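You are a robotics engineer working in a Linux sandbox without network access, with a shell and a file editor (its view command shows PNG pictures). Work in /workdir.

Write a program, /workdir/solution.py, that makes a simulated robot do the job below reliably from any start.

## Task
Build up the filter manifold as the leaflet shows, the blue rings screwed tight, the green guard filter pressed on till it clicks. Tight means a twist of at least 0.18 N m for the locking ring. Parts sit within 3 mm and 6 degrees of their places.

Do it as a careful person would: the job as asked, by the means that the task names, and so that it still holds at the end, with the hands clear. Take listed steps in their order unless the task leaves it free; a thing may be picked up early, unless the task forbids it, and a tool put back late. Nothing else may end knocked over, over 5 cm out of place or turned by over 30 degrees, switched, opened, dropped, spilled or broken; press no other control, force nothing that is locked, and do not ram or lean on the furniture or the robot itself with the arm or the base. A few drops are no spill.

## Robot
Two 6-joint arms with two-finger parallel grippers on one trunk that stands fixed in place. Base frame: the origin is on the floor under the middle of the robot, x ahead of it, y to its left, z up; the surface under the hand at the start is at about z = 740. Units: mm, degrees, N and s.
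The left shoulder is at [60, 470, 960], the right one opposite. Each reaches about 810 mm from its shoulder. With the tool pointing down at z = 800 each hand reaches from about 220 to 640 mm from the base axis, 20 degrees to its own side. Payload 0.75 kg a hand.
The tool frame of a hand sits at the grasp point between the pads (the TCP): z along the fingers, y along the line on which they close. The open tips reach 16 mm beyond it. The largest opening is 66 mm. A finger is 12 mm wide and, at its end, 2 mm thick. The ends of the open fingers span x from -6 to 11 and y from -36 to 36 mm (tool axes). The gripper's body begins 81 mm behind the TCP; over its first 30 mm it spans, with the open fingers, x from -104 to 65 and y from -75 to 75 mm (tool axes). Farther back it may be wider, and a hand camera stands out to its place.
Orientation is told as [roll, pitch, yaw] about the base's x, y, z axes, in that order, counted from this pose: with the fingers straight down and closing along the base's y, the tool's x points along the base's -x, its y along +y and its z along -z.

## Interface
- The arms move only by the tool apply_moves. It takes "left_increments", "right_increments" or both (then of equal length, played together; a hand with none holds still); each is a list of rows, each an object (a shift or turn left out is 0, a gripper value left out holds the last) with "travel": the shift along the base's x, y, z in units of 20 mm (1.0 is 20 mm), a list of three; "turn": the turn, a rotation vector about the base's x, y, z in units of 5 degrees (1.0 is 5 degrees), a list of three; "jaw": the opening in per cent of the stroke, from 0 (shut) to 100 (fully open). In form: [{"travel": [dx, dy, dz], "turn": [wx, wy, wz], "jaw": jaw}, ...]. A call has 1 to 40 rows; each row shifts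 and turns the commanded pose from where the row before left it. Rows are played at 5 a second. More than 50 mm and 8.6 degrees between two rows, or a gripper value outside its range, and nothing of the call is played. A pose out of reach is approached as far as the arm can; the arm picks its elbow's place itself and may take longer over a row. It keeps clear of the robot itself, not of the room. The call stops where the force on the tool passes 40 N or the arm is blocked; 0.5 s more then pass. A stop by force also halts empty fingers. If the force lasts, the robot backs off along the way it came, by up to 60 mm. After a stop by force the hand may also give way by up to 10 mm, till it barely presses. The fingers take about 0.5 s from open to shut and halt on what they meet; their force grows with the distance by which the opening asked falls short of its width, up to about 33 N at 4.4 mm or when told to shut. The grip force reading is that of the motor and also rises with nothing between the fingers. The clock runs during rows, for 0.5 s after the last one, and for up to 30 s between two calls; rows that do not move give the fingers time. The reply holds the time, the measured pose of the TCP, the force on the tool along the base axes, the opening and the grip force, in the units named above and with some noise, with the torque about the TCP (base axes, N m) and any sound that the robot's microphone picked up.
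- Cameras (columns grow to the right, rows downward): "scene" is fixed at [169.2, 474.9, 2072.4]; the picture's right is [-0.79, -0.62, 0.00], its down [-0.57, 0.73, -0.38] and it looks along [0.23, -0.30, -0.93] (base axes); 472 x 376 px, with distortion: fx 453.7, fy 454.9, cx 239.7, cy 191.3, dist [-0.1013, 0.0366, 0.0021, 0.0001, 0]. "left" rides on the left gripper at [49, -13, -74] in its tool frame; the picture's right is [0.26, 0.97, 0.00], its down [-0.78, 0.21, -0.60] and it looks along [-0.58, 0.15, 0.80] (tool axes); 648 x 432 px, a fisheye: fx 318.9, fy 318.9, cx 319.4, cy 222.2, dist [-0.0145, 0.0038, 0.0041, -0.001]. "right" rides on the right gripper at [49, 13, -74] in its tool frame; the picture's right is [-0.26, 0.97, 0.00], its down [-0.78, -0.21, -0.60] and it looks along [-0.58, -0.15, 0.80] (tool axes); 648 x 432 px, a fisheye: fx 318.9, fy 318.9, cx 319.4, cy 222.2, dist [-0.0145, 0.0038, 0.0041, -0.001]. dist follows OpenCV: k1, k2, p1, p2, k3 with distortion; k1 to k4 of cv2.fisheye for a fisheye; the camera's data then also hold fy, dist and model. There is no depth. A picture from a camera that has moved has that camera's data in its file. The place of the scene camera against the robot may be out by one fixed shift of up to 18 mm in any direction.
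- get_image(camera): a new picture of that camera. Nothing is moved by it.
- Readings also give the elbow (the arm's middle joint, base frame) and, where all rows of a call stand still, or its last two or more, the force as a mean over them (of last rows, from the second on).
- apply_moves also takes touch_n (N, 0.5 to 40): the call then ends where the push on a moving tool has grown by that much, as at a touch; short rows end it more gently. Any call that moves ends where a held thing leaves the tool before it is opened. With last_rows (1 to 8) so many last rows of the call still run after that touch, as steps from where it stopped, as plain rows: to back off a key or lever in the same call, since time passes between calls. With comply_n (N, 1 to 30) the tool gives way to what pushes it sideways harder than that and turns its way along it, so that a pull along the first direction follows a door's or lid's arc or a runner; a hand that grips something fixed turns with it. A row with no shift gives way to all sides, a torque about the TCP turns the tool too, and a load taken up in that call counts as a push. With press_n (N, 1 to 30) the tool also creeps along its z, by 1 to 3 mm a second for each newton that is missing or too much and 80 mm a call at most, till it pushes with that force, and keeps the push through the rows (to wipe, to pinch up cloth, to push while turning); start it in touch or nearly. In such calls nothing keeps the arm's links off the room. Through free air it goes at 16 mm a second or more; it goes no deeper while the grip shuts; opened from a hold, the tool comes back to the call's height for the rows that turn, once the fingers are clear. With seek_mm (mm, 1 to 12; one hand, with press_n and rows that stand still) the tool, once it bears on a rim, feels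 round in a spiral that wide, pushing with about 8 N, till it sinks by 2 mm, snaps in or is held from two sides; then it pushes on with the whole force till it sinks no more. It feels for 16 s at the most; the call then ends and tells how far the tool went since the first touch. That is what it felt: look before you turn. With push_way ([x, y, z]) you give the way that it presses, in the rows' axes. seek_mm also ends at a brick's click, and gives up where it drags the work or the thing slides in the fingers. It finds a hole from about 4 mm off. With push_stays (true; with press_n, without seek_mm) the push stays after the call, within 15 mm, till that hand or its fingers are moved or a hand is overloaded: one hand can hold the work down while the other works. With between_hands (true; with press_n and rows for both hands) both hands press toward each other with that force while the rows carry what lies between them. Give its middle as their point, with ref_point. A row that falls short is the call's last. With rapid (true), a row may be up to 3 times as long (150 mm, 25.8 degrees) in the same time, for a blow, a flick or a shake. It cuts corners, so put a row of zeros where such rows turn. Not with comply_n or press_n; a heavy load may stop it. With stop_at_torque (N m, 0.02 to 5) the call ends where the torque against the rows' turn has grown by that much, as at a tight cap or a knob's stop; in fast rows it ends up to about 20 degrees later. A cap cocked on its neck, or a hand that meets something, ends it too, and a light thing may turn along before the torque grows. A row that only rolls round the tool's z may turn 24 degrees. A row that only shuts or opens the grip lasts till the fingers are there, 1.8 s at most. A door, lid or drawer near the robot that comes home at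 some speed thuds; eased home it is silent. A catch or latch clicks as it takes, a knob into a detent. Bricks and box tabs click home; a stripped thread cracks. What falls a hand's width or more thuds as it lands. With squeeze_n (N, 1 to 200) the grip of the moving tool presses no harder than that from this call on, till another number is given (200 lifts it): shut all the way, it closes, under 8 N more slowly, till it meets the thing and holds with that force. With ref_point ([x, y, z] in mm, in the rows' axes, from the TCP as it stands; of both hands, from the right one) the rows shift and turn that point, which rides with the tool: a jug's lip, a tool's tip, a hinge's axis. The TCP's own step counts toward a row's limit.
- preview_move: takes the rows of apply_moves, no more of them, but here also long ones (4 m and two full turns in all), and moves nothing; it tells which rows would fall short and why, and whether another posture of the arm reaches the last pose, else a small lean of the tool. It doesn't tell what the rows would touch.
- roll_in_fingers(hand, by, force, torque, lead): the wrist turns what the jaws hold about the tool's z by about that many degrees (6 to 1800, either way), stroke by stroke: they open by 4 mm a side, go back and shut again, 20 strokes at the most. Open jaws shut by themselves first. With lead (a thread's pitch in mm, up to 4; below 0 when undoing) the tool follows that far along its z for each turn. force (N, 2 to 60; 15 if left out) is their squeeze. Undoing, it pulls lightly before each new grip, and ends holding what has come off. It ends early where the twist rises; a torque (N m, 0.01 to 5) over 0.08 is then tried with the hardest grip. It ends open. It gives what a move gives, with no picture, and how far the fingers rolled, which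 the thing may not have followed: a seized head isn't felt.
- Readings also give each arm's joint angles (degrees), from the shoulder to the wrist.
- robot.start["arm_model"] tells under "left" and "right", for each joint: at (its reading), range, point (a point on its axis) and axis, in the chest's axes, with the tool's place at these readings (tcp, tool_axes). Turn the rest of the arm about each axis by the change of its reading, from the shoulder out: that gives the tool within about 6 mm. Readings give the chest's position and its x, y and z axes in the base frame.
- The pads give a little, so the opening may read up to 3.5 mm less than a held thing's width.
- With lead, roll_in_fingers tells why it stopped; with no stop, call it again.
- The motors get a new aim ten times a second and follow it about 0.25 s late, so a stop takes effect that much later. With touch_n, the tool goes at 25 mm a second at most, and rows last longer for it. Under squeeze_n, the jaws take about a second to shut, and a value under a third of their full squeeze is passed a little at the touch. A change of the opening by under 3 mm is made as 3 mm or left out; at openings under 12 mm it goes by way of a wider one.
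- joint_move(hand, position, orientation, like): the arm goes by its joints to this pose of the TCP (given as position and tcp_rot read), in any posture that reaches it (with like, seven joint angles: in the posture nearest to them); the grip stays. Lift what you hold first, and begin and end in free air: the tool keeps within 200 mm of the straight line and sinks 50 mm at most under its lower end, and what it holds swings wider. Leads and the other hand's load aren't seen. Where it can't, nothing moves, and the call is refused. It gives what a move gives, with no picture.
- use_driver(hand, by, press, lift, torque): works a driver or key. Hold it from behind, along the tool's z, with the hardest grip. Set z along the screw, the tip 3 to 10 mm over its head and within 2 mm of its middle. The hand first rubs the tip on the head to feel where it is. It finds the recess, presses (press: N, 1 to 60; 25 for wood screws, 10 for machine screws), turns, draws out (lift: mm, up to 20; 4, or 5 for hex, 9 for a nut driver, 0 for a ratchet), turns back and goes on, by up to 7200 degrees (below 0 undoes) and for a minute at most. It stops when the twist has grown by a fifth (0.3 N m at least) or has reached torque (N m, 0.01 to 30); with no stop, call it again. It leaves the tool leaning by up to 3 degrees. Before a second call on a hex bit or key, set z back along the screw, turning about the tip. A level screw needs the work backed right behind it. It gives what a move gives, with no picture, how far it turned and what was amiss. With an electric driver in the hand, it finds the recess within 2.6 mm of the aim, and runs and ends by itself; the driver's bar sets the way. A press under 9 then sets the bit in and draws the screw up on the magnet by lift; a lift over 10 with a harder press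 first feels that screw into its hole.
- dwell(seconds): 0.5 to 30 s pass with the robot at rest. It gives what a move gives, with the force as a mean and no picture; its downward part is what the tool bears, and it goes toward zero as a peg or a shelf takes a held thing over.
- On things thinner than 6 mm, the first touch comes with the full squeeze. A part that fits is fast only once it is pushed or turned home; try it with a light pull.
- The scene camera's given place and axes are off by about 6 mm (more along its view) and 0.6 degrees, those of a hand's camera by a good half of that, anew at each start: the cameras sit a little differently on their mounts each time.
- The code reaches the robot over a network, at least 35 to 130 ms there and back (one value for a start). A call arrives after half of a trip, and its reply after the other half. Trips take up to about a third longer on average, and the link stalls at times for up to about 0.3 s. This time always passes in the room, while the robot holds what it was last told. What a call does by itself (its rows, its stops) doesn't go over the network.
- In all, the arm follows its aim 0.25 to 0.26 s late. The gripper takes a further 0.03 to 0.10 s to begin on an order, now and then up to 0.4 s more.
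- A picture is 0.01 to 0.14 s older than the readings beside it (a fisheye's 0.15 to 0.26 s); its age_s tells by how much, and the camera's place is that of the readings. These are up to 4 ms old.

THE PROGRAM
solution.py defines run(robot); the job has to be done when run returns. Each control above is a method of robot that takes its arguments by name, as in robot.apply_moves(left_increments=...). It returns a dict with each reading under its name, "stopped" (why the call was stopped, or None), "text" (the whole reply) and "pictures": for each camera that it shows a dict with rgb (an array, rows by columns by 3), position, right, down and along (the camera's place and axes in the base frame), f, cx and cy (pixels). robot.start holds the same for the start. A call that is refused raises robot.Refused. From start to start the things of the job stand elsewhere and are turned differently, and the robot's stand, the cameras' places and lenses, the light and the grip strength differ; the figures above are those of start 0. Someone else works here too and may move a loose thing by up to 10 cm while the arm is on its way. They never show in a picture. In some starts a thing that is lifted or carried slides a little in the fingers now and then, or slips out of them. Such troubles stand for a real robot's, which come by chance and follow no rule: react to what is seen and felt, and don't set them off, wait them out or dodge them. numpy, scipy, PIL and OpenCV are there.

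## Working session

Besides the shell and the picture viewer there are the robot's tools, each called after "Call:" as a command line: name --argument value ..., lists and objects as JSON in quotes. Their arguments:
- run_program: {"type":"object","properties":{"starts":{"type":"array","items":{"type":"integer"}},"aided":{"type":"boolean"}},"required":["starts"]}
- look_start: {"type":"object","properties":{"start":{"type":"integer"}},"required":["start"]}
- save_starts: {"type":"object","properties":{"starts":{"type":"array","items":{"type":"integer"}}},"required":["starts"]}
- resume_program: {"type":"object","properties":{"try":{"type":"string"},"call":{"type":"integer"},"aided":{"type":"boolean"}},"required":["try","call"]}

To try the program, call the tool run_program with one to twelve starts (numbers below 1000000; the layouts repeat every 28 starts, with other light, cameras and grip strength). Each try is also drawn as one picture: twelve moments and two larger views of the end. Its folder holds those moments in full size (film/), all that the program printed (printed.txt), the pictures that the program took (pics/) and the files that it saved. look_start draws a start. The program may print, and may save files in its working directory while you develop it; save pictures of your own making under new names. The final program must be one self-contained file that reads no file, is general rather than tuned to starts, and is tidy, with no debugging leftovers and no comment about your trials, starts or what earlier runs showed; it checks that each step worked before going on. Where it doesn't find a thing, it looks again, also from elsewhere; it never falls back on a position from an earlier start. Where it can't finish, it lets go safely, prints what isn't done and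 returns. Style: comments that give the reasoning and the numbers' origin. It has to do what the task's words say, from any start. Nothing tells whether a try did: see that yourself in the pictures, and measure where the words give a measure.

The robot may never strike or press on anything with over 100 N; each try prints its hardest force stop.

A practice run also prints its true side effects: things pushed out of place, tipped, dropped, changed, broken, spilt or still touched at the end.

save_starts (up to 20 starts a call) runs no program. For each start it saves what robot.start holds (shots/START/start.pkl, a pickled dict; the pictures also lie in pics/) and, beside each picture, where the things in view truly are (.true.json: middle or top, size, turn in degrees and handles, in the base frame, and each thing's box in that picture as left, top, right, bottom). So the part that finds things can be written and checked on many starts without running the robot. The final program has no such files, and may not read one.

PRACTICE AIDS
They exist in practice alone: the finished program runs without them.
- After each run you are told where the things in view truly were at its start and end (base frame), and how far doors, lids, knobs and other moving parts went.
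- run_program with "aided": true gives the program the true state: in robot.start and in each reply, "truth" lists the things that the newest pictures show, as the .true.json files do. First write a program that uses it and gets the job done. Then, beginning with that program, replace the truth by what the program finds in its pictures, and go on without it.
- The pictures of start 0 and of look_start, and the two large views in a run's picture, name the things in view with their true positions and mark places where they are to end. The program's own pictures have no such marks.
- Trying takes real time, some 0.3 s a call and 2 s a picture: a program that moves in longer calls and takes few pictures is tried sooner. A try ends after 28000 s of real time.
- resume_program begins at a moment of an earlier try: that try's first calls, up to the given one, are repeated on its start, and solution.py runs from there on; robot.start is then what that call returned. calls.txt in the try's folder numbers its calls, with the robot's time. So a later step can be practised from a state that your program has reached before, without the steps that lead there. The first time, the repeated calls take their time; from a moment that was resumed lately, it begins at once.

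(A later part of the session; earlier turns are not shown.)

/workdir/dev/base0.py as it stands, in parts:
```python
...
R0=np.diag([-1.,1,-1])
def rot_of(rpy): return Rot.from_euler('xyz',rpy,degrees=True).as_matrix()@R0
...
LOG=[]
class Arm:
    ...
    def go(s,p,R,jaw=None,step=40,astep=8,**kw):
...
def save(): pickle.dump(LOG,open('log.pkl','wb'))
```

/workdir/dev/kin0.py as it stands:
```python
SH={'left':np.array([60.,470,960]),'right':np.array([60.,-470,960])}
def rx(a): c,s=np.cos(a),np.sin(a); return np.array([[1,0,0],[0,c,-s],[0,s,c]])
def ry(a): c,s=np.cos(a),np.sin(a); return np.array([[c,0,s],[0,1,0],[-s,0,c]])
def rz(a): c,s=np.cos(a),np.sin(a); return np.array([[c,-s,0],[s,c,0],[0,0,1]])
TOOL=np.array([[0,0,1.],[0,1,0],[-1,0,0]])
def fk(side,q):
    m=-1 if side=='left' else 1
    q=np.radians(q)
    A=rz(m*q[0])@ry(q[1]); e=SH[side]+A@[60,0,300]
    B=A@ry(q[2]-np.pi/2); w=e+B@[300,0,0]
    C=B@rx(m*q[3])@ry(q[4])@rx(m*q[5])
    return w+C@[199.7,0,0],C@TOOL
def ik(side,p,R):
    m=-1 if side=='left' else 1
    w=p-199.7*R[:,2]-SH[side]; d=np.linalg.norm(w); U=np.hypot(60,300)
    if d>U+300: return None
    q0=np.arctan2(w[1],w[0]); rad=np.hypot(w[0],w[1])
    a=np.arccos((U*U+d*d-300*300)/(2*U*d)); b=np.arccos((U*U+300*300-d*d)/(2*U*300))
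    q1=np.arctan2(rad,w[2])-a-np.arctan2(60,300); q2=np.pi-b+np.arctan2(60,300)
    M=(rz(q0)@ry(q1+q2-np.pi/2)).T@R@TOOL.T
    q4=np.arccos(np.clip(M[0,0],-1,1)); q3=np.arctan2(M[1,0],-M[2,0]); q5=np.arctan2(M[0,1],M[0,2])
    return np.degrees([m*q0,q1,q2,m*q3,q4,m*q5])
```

```bash
cd /workdir && python3 -c "import matplotlib" ; cat > /tmp/t.py <<'E'
exec(open('/workdir/dev/off.py').read())
np.set_printoptions(suppress=True,linewidth=200)
L=pickle.load(open('/workdir/runs/007_start0/log.pkl','rb'))
prev=None
for k,(s,tag,rep,cp,cR) in enumerate(L):
    p=np.array(rep[s+'_position']); R=rot_of(rep[s+'_tcp_rot']); q=ik(s,p,R); qc=ik(s,cp,cR); qj=np.delete(rep[s+'_joint angles'],2)
    if 31<=k<62: print(tag,'dqc',(qc-pc).round(2),'dq',(q-prev).round(2),'e',(qc-q).round(2),(qj-q).round(1))
    if tag.startswith('press') and cp[2]<765: print(tag,cp[2],p,rep[s+'_tcp_rot'],'e',(qc-q).round(1),rep[s+'_contact_force'],rep[s+'_ft_torque'],rep['stopped'])
    prev=q;pc=qc
E
python3 /tmp/t.py
```

```text
far dqc [ -6.49  23.56 -38.04   0.44  11.03  -7.22] dq [ -6.32  24.27 -38.44   0.16  10.49  -6.51] e [ 0.1   0.14  0.21 -0.54 -0.55  0.  ] [ 0.1  0.1 -0.1 -0.   0.1 -0. ]
walk dqc [ 0.19 -0.4  -0.36  0.39  0.13 -0.24] dq [ 0.    0.12 -0.5   0.43  0.29 -0.65] e [ 0.3  -0.38  0.35 -0.58 -0.71  0.42] [-0.   0.1 -0.1  0.   0.1 -0.2]
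walk dqc [ 0.44 -0.43  0.26  0.29  0.43  0.37] dq [ 0.42 -0.07  0.1   0.54 -0.03  0.32] e [ 0.32 -0.74  0.51 -0.83 -0.25  0.47] [ 0.1  0.1 -0.2 -0.   0.1  0. ]
walk dqc [ 0.4  -0.13  0.27  0.26  0.18 -0.48] dq [ 0.62 -0.02  0.46 -0.01  0.16 -0.17] e [ 0.1  -0.86  0.32 -0.56 -0.23  0.17] [ 0.   0.1 -0.2  0.   0.1 -0. ]
walk dqc [-0.17  0.33  0.48  0.39  0.49 -0.33] dq [-0.03  0.01  0.32  0.51  0.78 -0.29] e [-0.04 -0.54  0.48 -0.69 -0.52  0.13] [ 0.1  0.  -0.1 -0.   0.1 -0. ]
walk dqc [-0.31  0.19  0.41  0.17  0.33 -0.31] dq [-0.36 -0.03  0.52  0.19  0.03 -0.43] e [ 0.01 -0.32  0.37 -0.71 -0.21  0.24] [ 0.   0.1 -0.2 -0.1  0.   0. ]
walk dqc [-0.38  0.33 -0.39  0.31  0.29 -0.21] dq [-0.56 -0.01  0.07  0.2   0.06 -0.23] e [ 0.2   0.03 -0.09 -0.6   0.01  0.26] [-0.   0.1 -0.1 -0.   0.2  0. ]
walk dqc [-0.31  0.44 -0.29  0.29  0.2  -0.16] dq [-0.26 -0.01 -0.05  0.31  0.09 -0.36] e [ 0.14  0.48 -0.33 -0.62  0.13  0.46] [ 0.   0.1 -0.2 -0.   0.1 -0. ]
walk dqc [-0.47  0.26 -0.17  0.45  0.46 -0.12] dq [-0.41  0.03 -0.07  0.51  0.65  0.04] e [ 0.07  0.7  -0.42 -0.69 -0.06  0.3 ] [-0.   0.1 -0.2 -0.   0.1 -0.1]
walk dqc [-0.3   0.43 -0.19 -0.13 -0.32  0.18] dq [-0.24  0.41 -0.1  -0.12  0.1   0.01] e [ 0.01  0.72 -0.51 -0.7  -0.48  0.46] [-0.   0.1 -0.1 -0.   0.  -0.1]
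walk dqc [ 0.24  0.33 -0.31 -0.24 -0.35  0.37] dq [ 0.    0.58 -0.61  0.02 -0.08  0.19] e [ 0.25  0.48 -0.21 -0.95 -0.76  0.64] [-0.   0.1 -0.2 -0.   0.1 -0. ]
walk dqc [ 0.32  0.34 -0.34 -0.25 -0.33  0.49] dq [ 0.19  0.07 -0.13 -0.29 -0.56  0.26] e [ 0.38  0.75 -0.42 -0.92 -0.52  0.88] [ 0.   0.  -0.1  0.1 -0.  -0.1]
walk dqc [ 0.1   0.29  0.17 -0.49 -0.46  0.48] dq [ 0.12  0.41  0.05 -0.61 -0.3   0.82] e [ 0.36  0.64 -0.3  -0.8  -0.69  0.54] [-0.   0.1 -0.1 -0.   0.1 -0. ]
walk dqc [ 0.28  0.41  0.3  -0.17 -0.22  0.33] dq [ 0.12  0.32  0.02 -0.19 -0.55  0.27] e [ 0.52  0.72 -0.02 -0.78 -0.35  0.6 ] [-0.   0.1 -0.1 -0.   0.1 -0.1]
walk dqc [-0.39 -0.29  0.5  -0.41 -0.43  0.2 ] dq [-0.11 -0.01  0.33 -0.22 -0.32 -0.04] e [ 0.24  0.44  0.15 -0.98 -0.47  0.84] [-0.   0.1 -0.2 -0.   0.1 -0.1]
walk dqc [ 0.45 -0.23  0.3  -0.34 -0.39  0.16] dq [ 0.14  0.02  0.83 -0.41 -0.85  0.37] e [ 0.55  0.2  -0.37 -0.91 -0.    0.63] [ 0.   0.1 -0.1 -0.   0.1 -0. ]
walk dqc [ 0.22 -0.19  0.36 -0.21 -0.44  0.21] dq [ 0.37 -0.05  0.25 -0.43 -0.3   0.23] e [ 0.4   0.06 -0.26 -0.68 -0.15  0.61] [-0.   0.1 -0.1  0.   0.1 -0.1]
walk dqc [ 0.15 -0.13  0.31 -0.17  0.42 -0.11] dq [ 0.23  0.    0.43 -0.22  0.06  0.02] e [ 0.32 -0.08 -0.37 -0.63  0.21  0.48] [-0.1  0.1 -0.2  0.   0.1  0. ]
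walk dqc [ 0.47 -0.27  0.25 -0.34  0.37 -0.36] dq [ 0.36 -0.05  0.38 -0.02  0.08 -0.33] e [ 0.43 -0.29 -0.5  -0.95  0.5   0.45] [-0.   0.2 -0.2 -0.   0.2 -0. ]
walk dqc [-0.13 -0.23  0.47 -0.29  0.46  0.28] dq [-0.01  0.02  0.16 -0.23  0.72 -0.01] e [ 0.3  -0.54 -0.19 -1.01  0.24  0.75] [-0.   0.2 -0.1 -0.   0.1 -0. ]
walk dqc [-0.1  -0.39  0.37 -0.36  0.37  0.33] dq [ 0.   -0.23  0.32 -0.52  0.51  0.4 ] e [ 0.2  -0.7  -0.13 -0.85  0.1   0.69] [-0.   0.2 -0.2  0.   0.1 -0. ]
walk dqc [ 0.15 -0.27 -0.35 -0.25  0.38  0.19] dq [-0.01  0.02 -0.17 -0.3   0.86  0.3 ] e [ 0.36 -0.99 -0.31 -0.8  -0.37  0.58] [-0.   0.1 -0.1  0.   0.1 -0.1]
walk dqc [-0.4  -0.17 -0.38 -0.24 -0.47  0.4 ] dq [-0.05 -0.25 -0.08 -0.2  -0.27  0.23] e [ 0.   -0.9  -0.61 -0.84 -0.57  0.76] [ 0.   0.1 -0.2  0.   0.  -0. ]
walk dqc [-0.31 -0.29  0.19 -0.4  -0.15  0.2 ] dq [-0.43 -0.17 -0.09 -0.42 -0.24  0.23] e [ 0.12 -1.02 -0.34 -0.82 -0.47  0.73] [-0.   0.1 -0.1 -0.1  0.1 -0.1]
walk dqc [-0.23 -0.25  0.3  -0.29 -0.43  0.17] dq [-0.16 -0.25 -0.   -0.42 -0.34  0.39] e [ 0.06 -1.02 -0.04 -0.69 -0.56  0.51] [ 0.   0.  -0.1  0.1  0.  -0.1]
walk dqc [-0.49 -0.13 -0.41  0.29 -0.15  0.25] dq [-0.5  -0.41  0.    0.22 -0.39  0.13] e [ 0.07 -0.74 -0.45 -0.62 -0.32  0.63] [ 0.   0.1 -0.1 -0.1  0.   0. ]
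walk dqc [-0.48 -0.11 -0.13  0.11 -0.37  0.19] dq [-0.42 -0.24  0.11  0.21 -0.67  0.22] e [ 0.01 -0.61 -0.68 -0.72 -0.02  0.6 ] [ 0.   0.1 -0.2 -0.1  0.2 -0. ]
walk dqc [-0.16 -0.13 -0.39  0.44 -0.46  0.3 ] dq [-0.15 -0.01 -0.51  0.22 -0.08  0.46] e [ 0.   -0.74 -0.57 -0.5  -0.4   0.44] [-0.   0.1 -0.2  0.   0.2 -0.1]
walk dqc [ 0.4  -0.27 -0.49  0.27 -0.43 -0.11] dq [ 0.    0.02 -0.85  0.41 -0.18 -0.05] e [ 0.4  -1.03 -0.22 -0.63 -0.65  0.39] [-0.   0.1 -0.1  0.   0.  -0. ]
walk dqc [ 0.32 -0.34 -0.44  0.29 -0.43 -0.31] dq [ 0.72 -0.23 -0.4   0.18 -0.68 -0.15] e [ 0.01 -1.14 -0.26 -0.52 -0.4   0.23] [-0.   0.1 -0.1  0.   0.1  0. ]
walk dqc [ 0.15 -0.35 -0.21  0.25 -0.17  0.4 ] dq [-0.   -0.52 -0.03  0.19 -0.26  0.02] e [ 0.16 -0.97 -0.44 -0.46 -0.31  0.61] [-0.   0.1 -0.2  0.   0.1 -0.1]
press 762.0 [446.  477.7 766.9] [-0.5, 0.0, 0.1] e [-0.1  1.2 -1.  -0.8 -0.2  0.4] [-4.2, 0.8, 3.7] [0.03, 0.23, -0.04] None
press 759.0 [446.1 477.9 763.3] [-0.5, 0.1, 0.1] e [-0.   1.1 -0.9 -0.8 -0.3  0.5] [-4.8, 0.0, 2.7] [0.03, 0.26, -0.03] None
press 756.0 [446.8 478.  761.5] [-0.5, -0.1, 0.1] e [-0.   1.2 -0.9 -0.8 -0.3  0.5] [-2.4, -0.1, 3.6] [0.01, 0.25, -0.05] None
press 753.0 [446.9 478.1 758.6] [-0.5, -0.2, 0.2] e [-0.   1.3 -1.  -0.8 -0.1  0.4] [-1.5, 0.1, 3.8] [0.03, 0.25, -0.05] None
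press 750.0 [446.7 478.  756.3] [-0.5, -0.1, 0.2] e [-0.   1.4 -0.9 -0.8 -0.4  0.4] [-1.7, -0.9, 3.7] [0.02, 0.25, -0.02] None
press 747.0 [446.9 478.  756.1] [-0.5, -0.2, 0.2] e [-0.   1.8 -1.  -0.8 -0.6  0.4] [-6.0, -0.8, 11.4] [0.01, 0.27, -0.02] None
press 744.0 [447.1 478.2 755.9] [-0.5, -0.2, 0.2] e [ 0.   2.2 -1.  -0.8 -1.1  0.4] [-11.1, -0.6, 23.2] [0.03, 0.46, -0.07] None
press 741.0 [447.1 478.2 755.8] [-0.5, -0.2, 0.1] e [ 0.   2.7 -1.  -0.8 -1.5  0.5] [-10.6, 0.0, 27.9] [-0.03, 0.6, -0.02] None
press 738.0 [447.2 478.1 755.8] [-0.4, -0.3, -0.2] e [-0.1  3.1 -1.1 -0.7 -1.8  0.7] [-7.6, -1.0, 21.6] [-0.08, 0.52, 0.0] stopped in row 1 (left hand): the force on the tool passed its limit at 40 N (the readings are from after the stop); the commanded pose is now the measured one
press 738.0 [447.  478.  756.1] [-0.3, -0.3, -0.1] e [-0.1  3.2 -1.2 -0.5 -1.8  0.4] [-1.3, -0.4, 3.7] [0.02, -0.15, -0.05] None
press 742.0 [446.9 478.  756.2] [-0.3, -0.2, 0.0] e [-0.1  2.6 -1.  -0.5 -1.4  0.3] [2.7, 0.0, -3.7] [-0.04, -0.24, 0.05] None
press 746.0 [445.5 477.7 757.2] [-0.4, 0.2, 0.0] e [-0.1  2.1 -1.  -0.6 -1.3  0.4] [5.5, 0.6, -6.8] [-0.03, -0.24, 0.0] None
press 750.0 [445.6 478.  761.7] [-0.4, 0.2, 0.1] e [-0.1  2.2 -0.9 -0.6 -1.4  0.3] [6.4, 0.3, -6.2] [-0.04, -0.26, 0.03] None
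press 754.0 [445.  477.8 765.9] [-0.4, 0.3, 0.1] e [-0.1  2.2 -1.  -0.6 -1.6  0.3] [5.7, -0.4, -7.6] [-0.03, -0.25, 0.05] None
press 758.0 [444.6 477.7 769.7] [-0.4, 0.4, 0.2] e [-0.1  2.2 -1.  -0.6 -1.6  0.1] [4.3, 0.5, -7.1] [-0.01, -0.27, 0.02] None
press 762.0 [443.9 477.8 772.7] [-0.4, 0.5, 0.2] e [-0.1  2.1 -1.  -0.6 -1.6  0.1] [2.7, -0.5, -8.0] [-0.02, -0.2, 0.01] None
press2 762.0 [432.  496.8 785.1] [-0.5, -28.4, -0.2] e [ -0.4   4.9   1.2  43.9   6.1 -44.2] [-2.2, -1.7, 1.6] [0.21, 0.15, 0.08] None
press2 759.0 [431.5 497.3 781.8] [-0.5, -28.2, -0.4] e [ -0.2   4.9   1.2  41.4   6.4 -41.4] [-1.2, -1.0, 1.4] [0.22, 0.12, 0.05] None
press2 756.0 [431.2 497.3 778.6] [-0.6, -28.1, -0.3] e [ -0.2   4.9   1.1  37.1   6.6 -37.1] [-2.4, -1.3, 2.7] [0.21, 0.18, 0.07] None
press2 753.0 [430.9 497.7 775. ] [-0.5, -28.0, -0.3] e [ -0.2   4.9   1.1  31.4   6.9 -31.4] [-3.5, -2.1, 3.0] [0.21, 0.17, 0.04] None
press2 750.0 [431.2 497.8 772.4] [-0.5, -28.1, -0.2] e [ -0.2   4.9   1.   26.5   7.  -26.6] [-1.6, -0.6, 3.3] [0.15, 0.21, 0.04] None
press2 747.0 [430.7 497.9 768.8] [-0.6, -28.0, 0.0] e [ -0.2   4.9   0.9  23.2   7.  -23.4] [-2.1, -0.8, 3.5] [0.11, 0.18, 0.0] None
press2 744.0 [430.8 497.8 765.6] [-0.6, -28.1, 0.0] e [ -0.2   4.9   0.8  19.5   6.9 -19.7] [-0.4, -1.3, 2.7] [0.14, 0.23, -0.04] None
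press2 741.0 [431.2 498.2 763.7] [-0.6, -28.3, 0.1] e [ -0.1   5.1   0.7  17.    6.9 -17.3] [-0.8, -0.6, 3.2] [0.12, 0.19, 0.06] None
press2 738.0 [430.4 498.  760.1] [-0.6, -28.0, 0.0] e [ -0.1   5.1   0.7  16.4   7.2 -16.6] [-3.9, -1.7, 7.5] [0.1, 0.27, 0.0] None
press2 735.0 [430.8 498.5 759.8] [-0.4, -28.2, -0.1] e [ -0.1   5.6   0.5  14.6   7.5 -14.8] [-16.5, -2.7, 24.8] [0.08, 0.66, 0.0] None
press2 732.0 [430.7 498.5 759.6] [-0.3, -28.4, -0.1] e [ -0.2   6.2   0.2  13.    7.7 -13.2] [-19.9, -2.9, 31.6] [0.1, 0.74, 0.01] None
press2 735.0 [430.6 498.4 759.6] [-0.4, -28.5, -0.1] e [ -0.1   5.6   0.3  12.9   7.  -13.1] [-16.5, -2.9, 24.5] [0.04, 0.53, 0.04] None
press2 739.0 [430.4 497.9 759.9] [-0.8, -28.2, 0.2] e [ -0.1   4.8   0.6  15.9   6.6 -16.2] [-6.5, -0.5, 8.7] [-0.06, -0.08, 0.02] None
press2 743.0 [429.9 497.5 760. ] [-1.0, -27.8, 0.2] e [ -0.    4.    0.9  19.1   6.4 -19.3] [2.4, 0.7, -3.6] [-0.14, -0.3, -0.02] None
press2 747.0 [428.4 497.9 761.3] [-1.0, -27.3, 0.2] e [  0.1   3.5   1.   22.8   6.4 -22.9] [3.9, 1.4, -6.7] [-0.14, -0.21, 0.0] None
press2 751.0 [428.8 497.6 764.9] [-0.9, -27.4, 0.2] e [ -0.1   3.4   1.1  24.    6.2 -24.3] [4.5, 1.1, -6.4] [-0.16, -0.24, -0.01] None
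press2 755.0 [429.2 497.6 769.7] [-1.0, -27.5, 0.3] e [ -0.    3.5   1.1  29.5   6.  -29.8] [6.3, 1.4, -6.3] [-0.15, -0.2, -0.02] None
press2 759.0 [428.8 497.4 773.5] [-0.9, -27.5, 0.3] e [ -0.1   3.4   1.1  33.1   5.9 -33.5] [6.6, 2.1, -6.1] [-0.18, -0.14, -0.08] None
press2 763.0 [429.3 497.2 777.9] [-1.0, -27.7, 0.5] e [ -0.2   3.4   1.1  38.    5.5 -38.7] [7.6, 2.0, -6.6] [-0.2, -0.16, -0.04] NoneTraceback (most recent call last):
  File "<string>", line 1, in <module>
    import matplotlib
ModuleNotFoundError: No module named 'matplotlib'
```

```bash
cd /workdir
cat dev/base0.py dev/kin0.py - > solution.py <<'E'
def pose(az,tilt,roll=0):
    return rz(np.radians(az))@ry(-np.radians(tilt))@R0@rz(np.radians(roll))
def run(robot):
    L=Arm(robot,'left'); Rr=Arm(robot,'right')
    def snap(A,tag):
        rep=robot.dwell(seconds=0.5); r=robot.get_image(camera=A.side); LOG.append((A.side,tag,rep,r))
    Rr.go([420,-330,900],pose(0,0)); L.go([450,480,900],pose(0,0))
    for A in (L,Rr):
        for j in (100,85,70,50,30,15,0,100):
            A.go(A.cp,A.cR,jaw=j); snap(A,'jaw')
    Rr.go([400,-200,1000],pose(70,30))
    for tilt in (0,50):
        for roll in ((-120,-80,-40,0,40,80,120) if tilt==0 else (-135,-90,-45,0,45,90,135)):
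            L.go([430,60,900 if tilt==0 else 930],pose(-40,tilt+12,roll),astep=8); snap(Rr,'grip')
    L.go([430,60,900],pose(-40,12,0),jaw=0);snap(Rr,'grip0')
    L.go([430,60,900],pose(-40,12,70),jaw=0);snap(Rr,'grip0')
    save()
E
```

```text
(no output)
```

Call:
run_program --starts '[0]' --aided true

```text
start 0: the program ran to its end; ended at 85 s after 99 calls; force stops 0; side effects: none; picture: runs/008_start0/film.png
truly, at the start (base frame, mm): rubber bung middle [670.0, 311.0, 754.0], turned 127.0 degrees; filter head middle [770.0, 306.0, 773.0], turned -19.0 degrees; frit disc middle [364.0, 165.0, 757.0], turned -90.0 degrees; filter funnel middle [615.0, -9.0, 771.0], turned 128.0 degrees; funnel lid middle [534.0, -273.0, 752.0], turned -50.0 degrees; rubber bung middle [523.0, 434.0, 754.0], turned -124.0 degrees; filter head middle [528.0, 48.0, 773.0], turned 162.0 degrees; frit disc middle [364.0, 95.0, 757.0], turned -90.0 degrees; filter funnel middle [502.0, -143.0, 771.0], turned 122.0 degrees; funnel lid middle [375.0, -168.0, 752.0], turned -68.0 degrees; rubber bung middle [346.0, 271.0, 754.0], turned -153.0 degrees; filter head middle [596.0, 177.0, 779.0], turned -140.0 degrees; frit disc middle [364.0, 25.0, 757.0], turned -90.0 degrees; filter funnel middle [361.0, -78.0, 771.0], turned 122.0 degrees; funnel lid middle [391.0, -267.0, 752.0], turned -102.0 degrees; locking ring middle [430.0, 322.0, 748.0], turned 24.0 degrees
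truly, at the end (base frame, mm): rubber bung middle [670.0, 311.0, 754.0], turned 127.0 degrees; filter head middle [770.0, 306.0, 773.0], turned -19.0 degrees; frit disc middle [364.0, 165.0, 757.0], turned -90.0 degrees; filter funnel middle [615.0, -9.0, 771.0], turned 128.0 degrees; funnel lid middle [534.0, -273.0, 752.0], turned -50.0 degrees; rubber bung middle [523.0, 434.0, 754.0], turned -124.0 degrees; filter head middle [528.0, 48.0, 773.0], turned 162.0 degrees; frit disc middle [364.0, 95.0, 757.0], turned -90.0 degrees; filter funnel middle [502.0, -143.0, 771.0], turned 122.0 degrees; funnel lid middle [375.0, -168.0, 752.0], turned -68.0 degrees; rubber bung middle [346.0, 271.0, 754.0], turned -153.0 degrees; filter head middle [596.0, 177.0, 779.0], turned -140.0 degrees; frit disc middle [364.0, 25.0, 757.0], turned -90.0 degrees; filter funnel middle [361.0, -78.0, 771.0], turned 122.0 degrees; funnel lid middle [391.0, -267.0, 752.0], turned -102.0 degrees; locking ring middle [430.0, 322.0, 748.0], turned 24.0 degrees
-0.2, 1.7] None t 35.1 pics [] real 0.8
right go [ 420. -330.  900.] [0. 0. 0.] -> [ 415.3 -330.3  903.9] [0.6, 0.0, 0.1] F [1.2, 0.7, 1.9] None t 37.5 pics [] real 0.8
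right go [ 400. -200. 1000.] [ -0. -30.  70.] -> [ 399.2 -202.2  990.7] [2.1, -28.9, 68.9] F [-0.5, -0.9, -4.3] None t 41.4 pics [] real 1.8
left go [430.  60. 900.] [-10.4   6.   79.5] -> [426.4  59.4 901.6] [-10.2, 4.5, 79.5] F [-8.9, 8.1, -1.1] None t 44.2 pics [] real 1.8
left go [430.  60. 900.] [-11.8  -2.1  40.2] -> [428.6  60.4 897.2] [-11.1, -3.0, 40.4] F [4.1, -4.2, 0.3] None t 46.9 pics [] real 1.2
left go [430.  60. 900.] [-7.8 -9.2  0.6] -> [428.1  60.6 894. ] [-7.3, -8.9, 0.6] F [4.9, -4.9, 0.6] None t 49.7 pics [] real 1.2
left go [430.  60. 900.] [  0. -12. -40.] -> [427.6  60.8 893.4] [-0.5, -11.3, -39.9] F [0.6, -1.3, -1.4] None t 52.4 pics [] real 1.2
left go [430.  60. 900.] [  7.8  -9.2 -80.6] -> [426.3  61.5 895. ] [6.3, -8.8, -80.4] F [-5.6, 6.3, -2.0] None t 55.1 pics [] real 1.2
left go [430.  60. 900.] [  11.8   -2.1 -120.2] -> [429.6  61.8 899.6] [10.2, -2.8, -120.4] F [-2.5, 2.5, 1.5] None t 58.0 pics [] real 1.3
left go [430.  60. 900.] [  10.4    6.  -159.5] -> [428.7  62.5 899.7] [8.8, 4.6, -159.5] F [-8.0, 9.0, -0.9] None t 60.7 pics [] real 1.2
left go [430.  60. 930.] [-53.1  38.6  75.1] -> [430.1  60.1 919.9] [-50.8, 37.3, 78.4] F [5.9, -7.7, -5.2] None t 65.5 pics [] real 2.6
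left go [430.  60. 930.] [-62.   0.  50.] -> [428.9  59.  921.9] [-61.1, -0.3, 50.9] F [4.8, -6.6, -3.8] None t 68.5 pics [] real 1.3
left go [430.  60. 930.] [-53.1 -38.6  24.9] -> [429.2  60.1 921.5] [-52.6, -38.3, 24.9] F [5.2, -6.9, -4.0] None t 71.4 pics [] real 1.4
left go [430.  60. 930.] [ -0. -62. -40.] -> [429.6  60.9 920.7] [-43.5, -49.4, 10.4] F [4.4, -7.0, -2.5] None t 73.8 pics [] real 1.1
left go [430.  60. 930.] [  53.1  -38.6 -104.9] -> [430.   62.3 920.7] [-40.7, -52.1, 6.0] F [3.2, -3.3, -3.1] None t 76.0 pics [] real 0.9
left go [430.  60. 930.] [  62.    0. -130.] -> [430.8  63.  920.8] [-37.8, -54.2, 1.6] F [4.1, -6.4, -1.9] None t 77.9 pics [] real 0.8
left go [430.  60. 930.] [  53.1   38.6 -155.1] -> [430.9  63.8 919.7] [-34.0, -55.9, -4.1] F [3.4, -3.9, -3.8] None t 80.0 pics [] real 0.9
left go [430.  60. 900.] [  0. -12. -40.] -> [433.2  67.  919.5] [-37.0, -54.3, 1.1] F [1.5, -2.6, -1.9] None t 82.0 pics [] real 0.9
left go [430.  60. 900.] [  11.3   -4.1 -110.4] -> [430.9  64.1 919.1] [-35.3, -55.2, -5.7] F [4.1, -5.3, -2.2] None t 84.1 pics [] real 0.8
```

```bash
cd /workdir; ls; ls dev runs; cat dev/base0.py; cat dev/kin0.py
```

```text
dev
pics
runs
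shots
solution.py
start0
dev:
ba2.pkl
base0.py
kin0.py
off.py

runs:
003_start3
004_start13
005_start0
006_start0
007_start0
008_start0
import time, pickle, json
import numpy as np, cv2
from scipy.spatial.transform import Rotation as Rot
R0=np.diag([-1.,1,-1])
def rot_of(rpy): return Rot.from_euler('xyz',rpy,degrees=True).as_matrix()@R0
def rpy_of(R): return Rot.from_matrix(R@R0).as_euler('xyz',degrees=True)
LOG=[]
class Arm:
    def __init__(s,robot,side):
        s.r=robot; s.side=side; s.take(robot.start); s.cp=s.p.copy(); s.cR=s.R.copy()
    def take(s,rep):
        s.rep=rep; s.p=np.array(rep[s.side+'_position'],float); s.R=rot_of(rep[s.side+'_tcp_rot'])
    def go(s,p,R,jaw=None,step=40,astep=8,**kw):
        p=np.array(p,float)
        d=p-s.cp; w=Rot.from_matrix(R@s.cR.T).as_rotvec(degrees=True)
        n=max(1,int(np.ceil(max(np.linalg.norm(d)/step,np.linalg.norm(w)/astep))))
        row={'travel':list(d/n/20),'turn':list(w/n/5)}
        if jaw is not None: row['jaw']=jaw
        t=time.time()
        rep=s.r.apply_moves(**{s.side+'_increments':[row]*n},**kw)
        s.cp=p; s.cR=R; s.take(rep)
        print(s.side,'go',p.round(1),rpy_of(R).round(1),'->',s.p,rep[s.side+'_tcp_rot'],'F',rep[s.side+'_contact_force'],rep['stopped'],'t',rep['time'],'pics',list(rep.get('pictures',{})),'real %.1f'%(time.time()-t))
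        return rep
    def pic(s,cam=None,tag=''):
        t=time.time()
        rep=s.r.get_image(camera=cam or s.side)
        LOG.append((tag,rep))
        print('pic',tag,'real %.1f'%(time.time()-t))
        return rep
def save(): pickle.dump(LOG,open('log.pkl','wb'))
SH={'left':np.array([60.,470,960]),'right':np.array([60.,-470,960])}
def rx(a): c,s=np.cos(a),np.sin(a); return np.array([[1,0,0],[0,c,-s],[0,s,c]])
def ry(a): c,s=np.cos(a),np.sin(a); return np.array([[c,0,s],[0,1,0],[-s,0,c]])
def rz(a): c,s=np.cos(a),np.sin(a); return np.array([[c,-s,0],[s,c,0],[0,0,1]])
TOOL=np.array([[0,0,1.],[0,1,0],[-1,0,0]])
def fk(side,q):
    m=-1 if side=='left' else 1
    q=np.radians(q)
    A=rz(m*q[0])@ry(q[1]); e=SH[side]+A@[60,0,300]
    B=A@ry(q[2]-np.pi/2); w=e+B@[300,0,0]
    C=B@rx(m*q[3])@ry(q[4])@rx(m*q[5])
    return w+C@[199.7,0,0],C@TOOL
def ik(side,p,R):
    m=-1 if side=='left' else 1
    w=p-199.7*R[:,2]-SH[side]; d=np.linalg.norm(w); U=np.hypot(60,300)
    if d>U+300: return None
    q0=np.arctan2(w[1],w[0]); rad=np.hypot(w[0],w[1])
    a=np.arccos((U*U+d*d-300*300)/(2*U*d)); b=np.arccos((U*U+300*300-d*d)/(2*U*300))
    q1=np.arctan2(rad,w[2])-a-np.arctan2(60,300); q2=np.pi-b+np.arctan2(60,300)
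    M=(rz(q0)@ry(q1+q2-np.pi/2)).T@R@TOOL.T
    q4=np.arccos(np.clip(M[0,0],-1,1)); q3=np.arctan2(M[1,0],-M[2,0]); q5=np.arctan2(M[0,1],M[0,2])
    return np.degrees([m*q0,q1,q2,m*q3,q4,m*q5])
```

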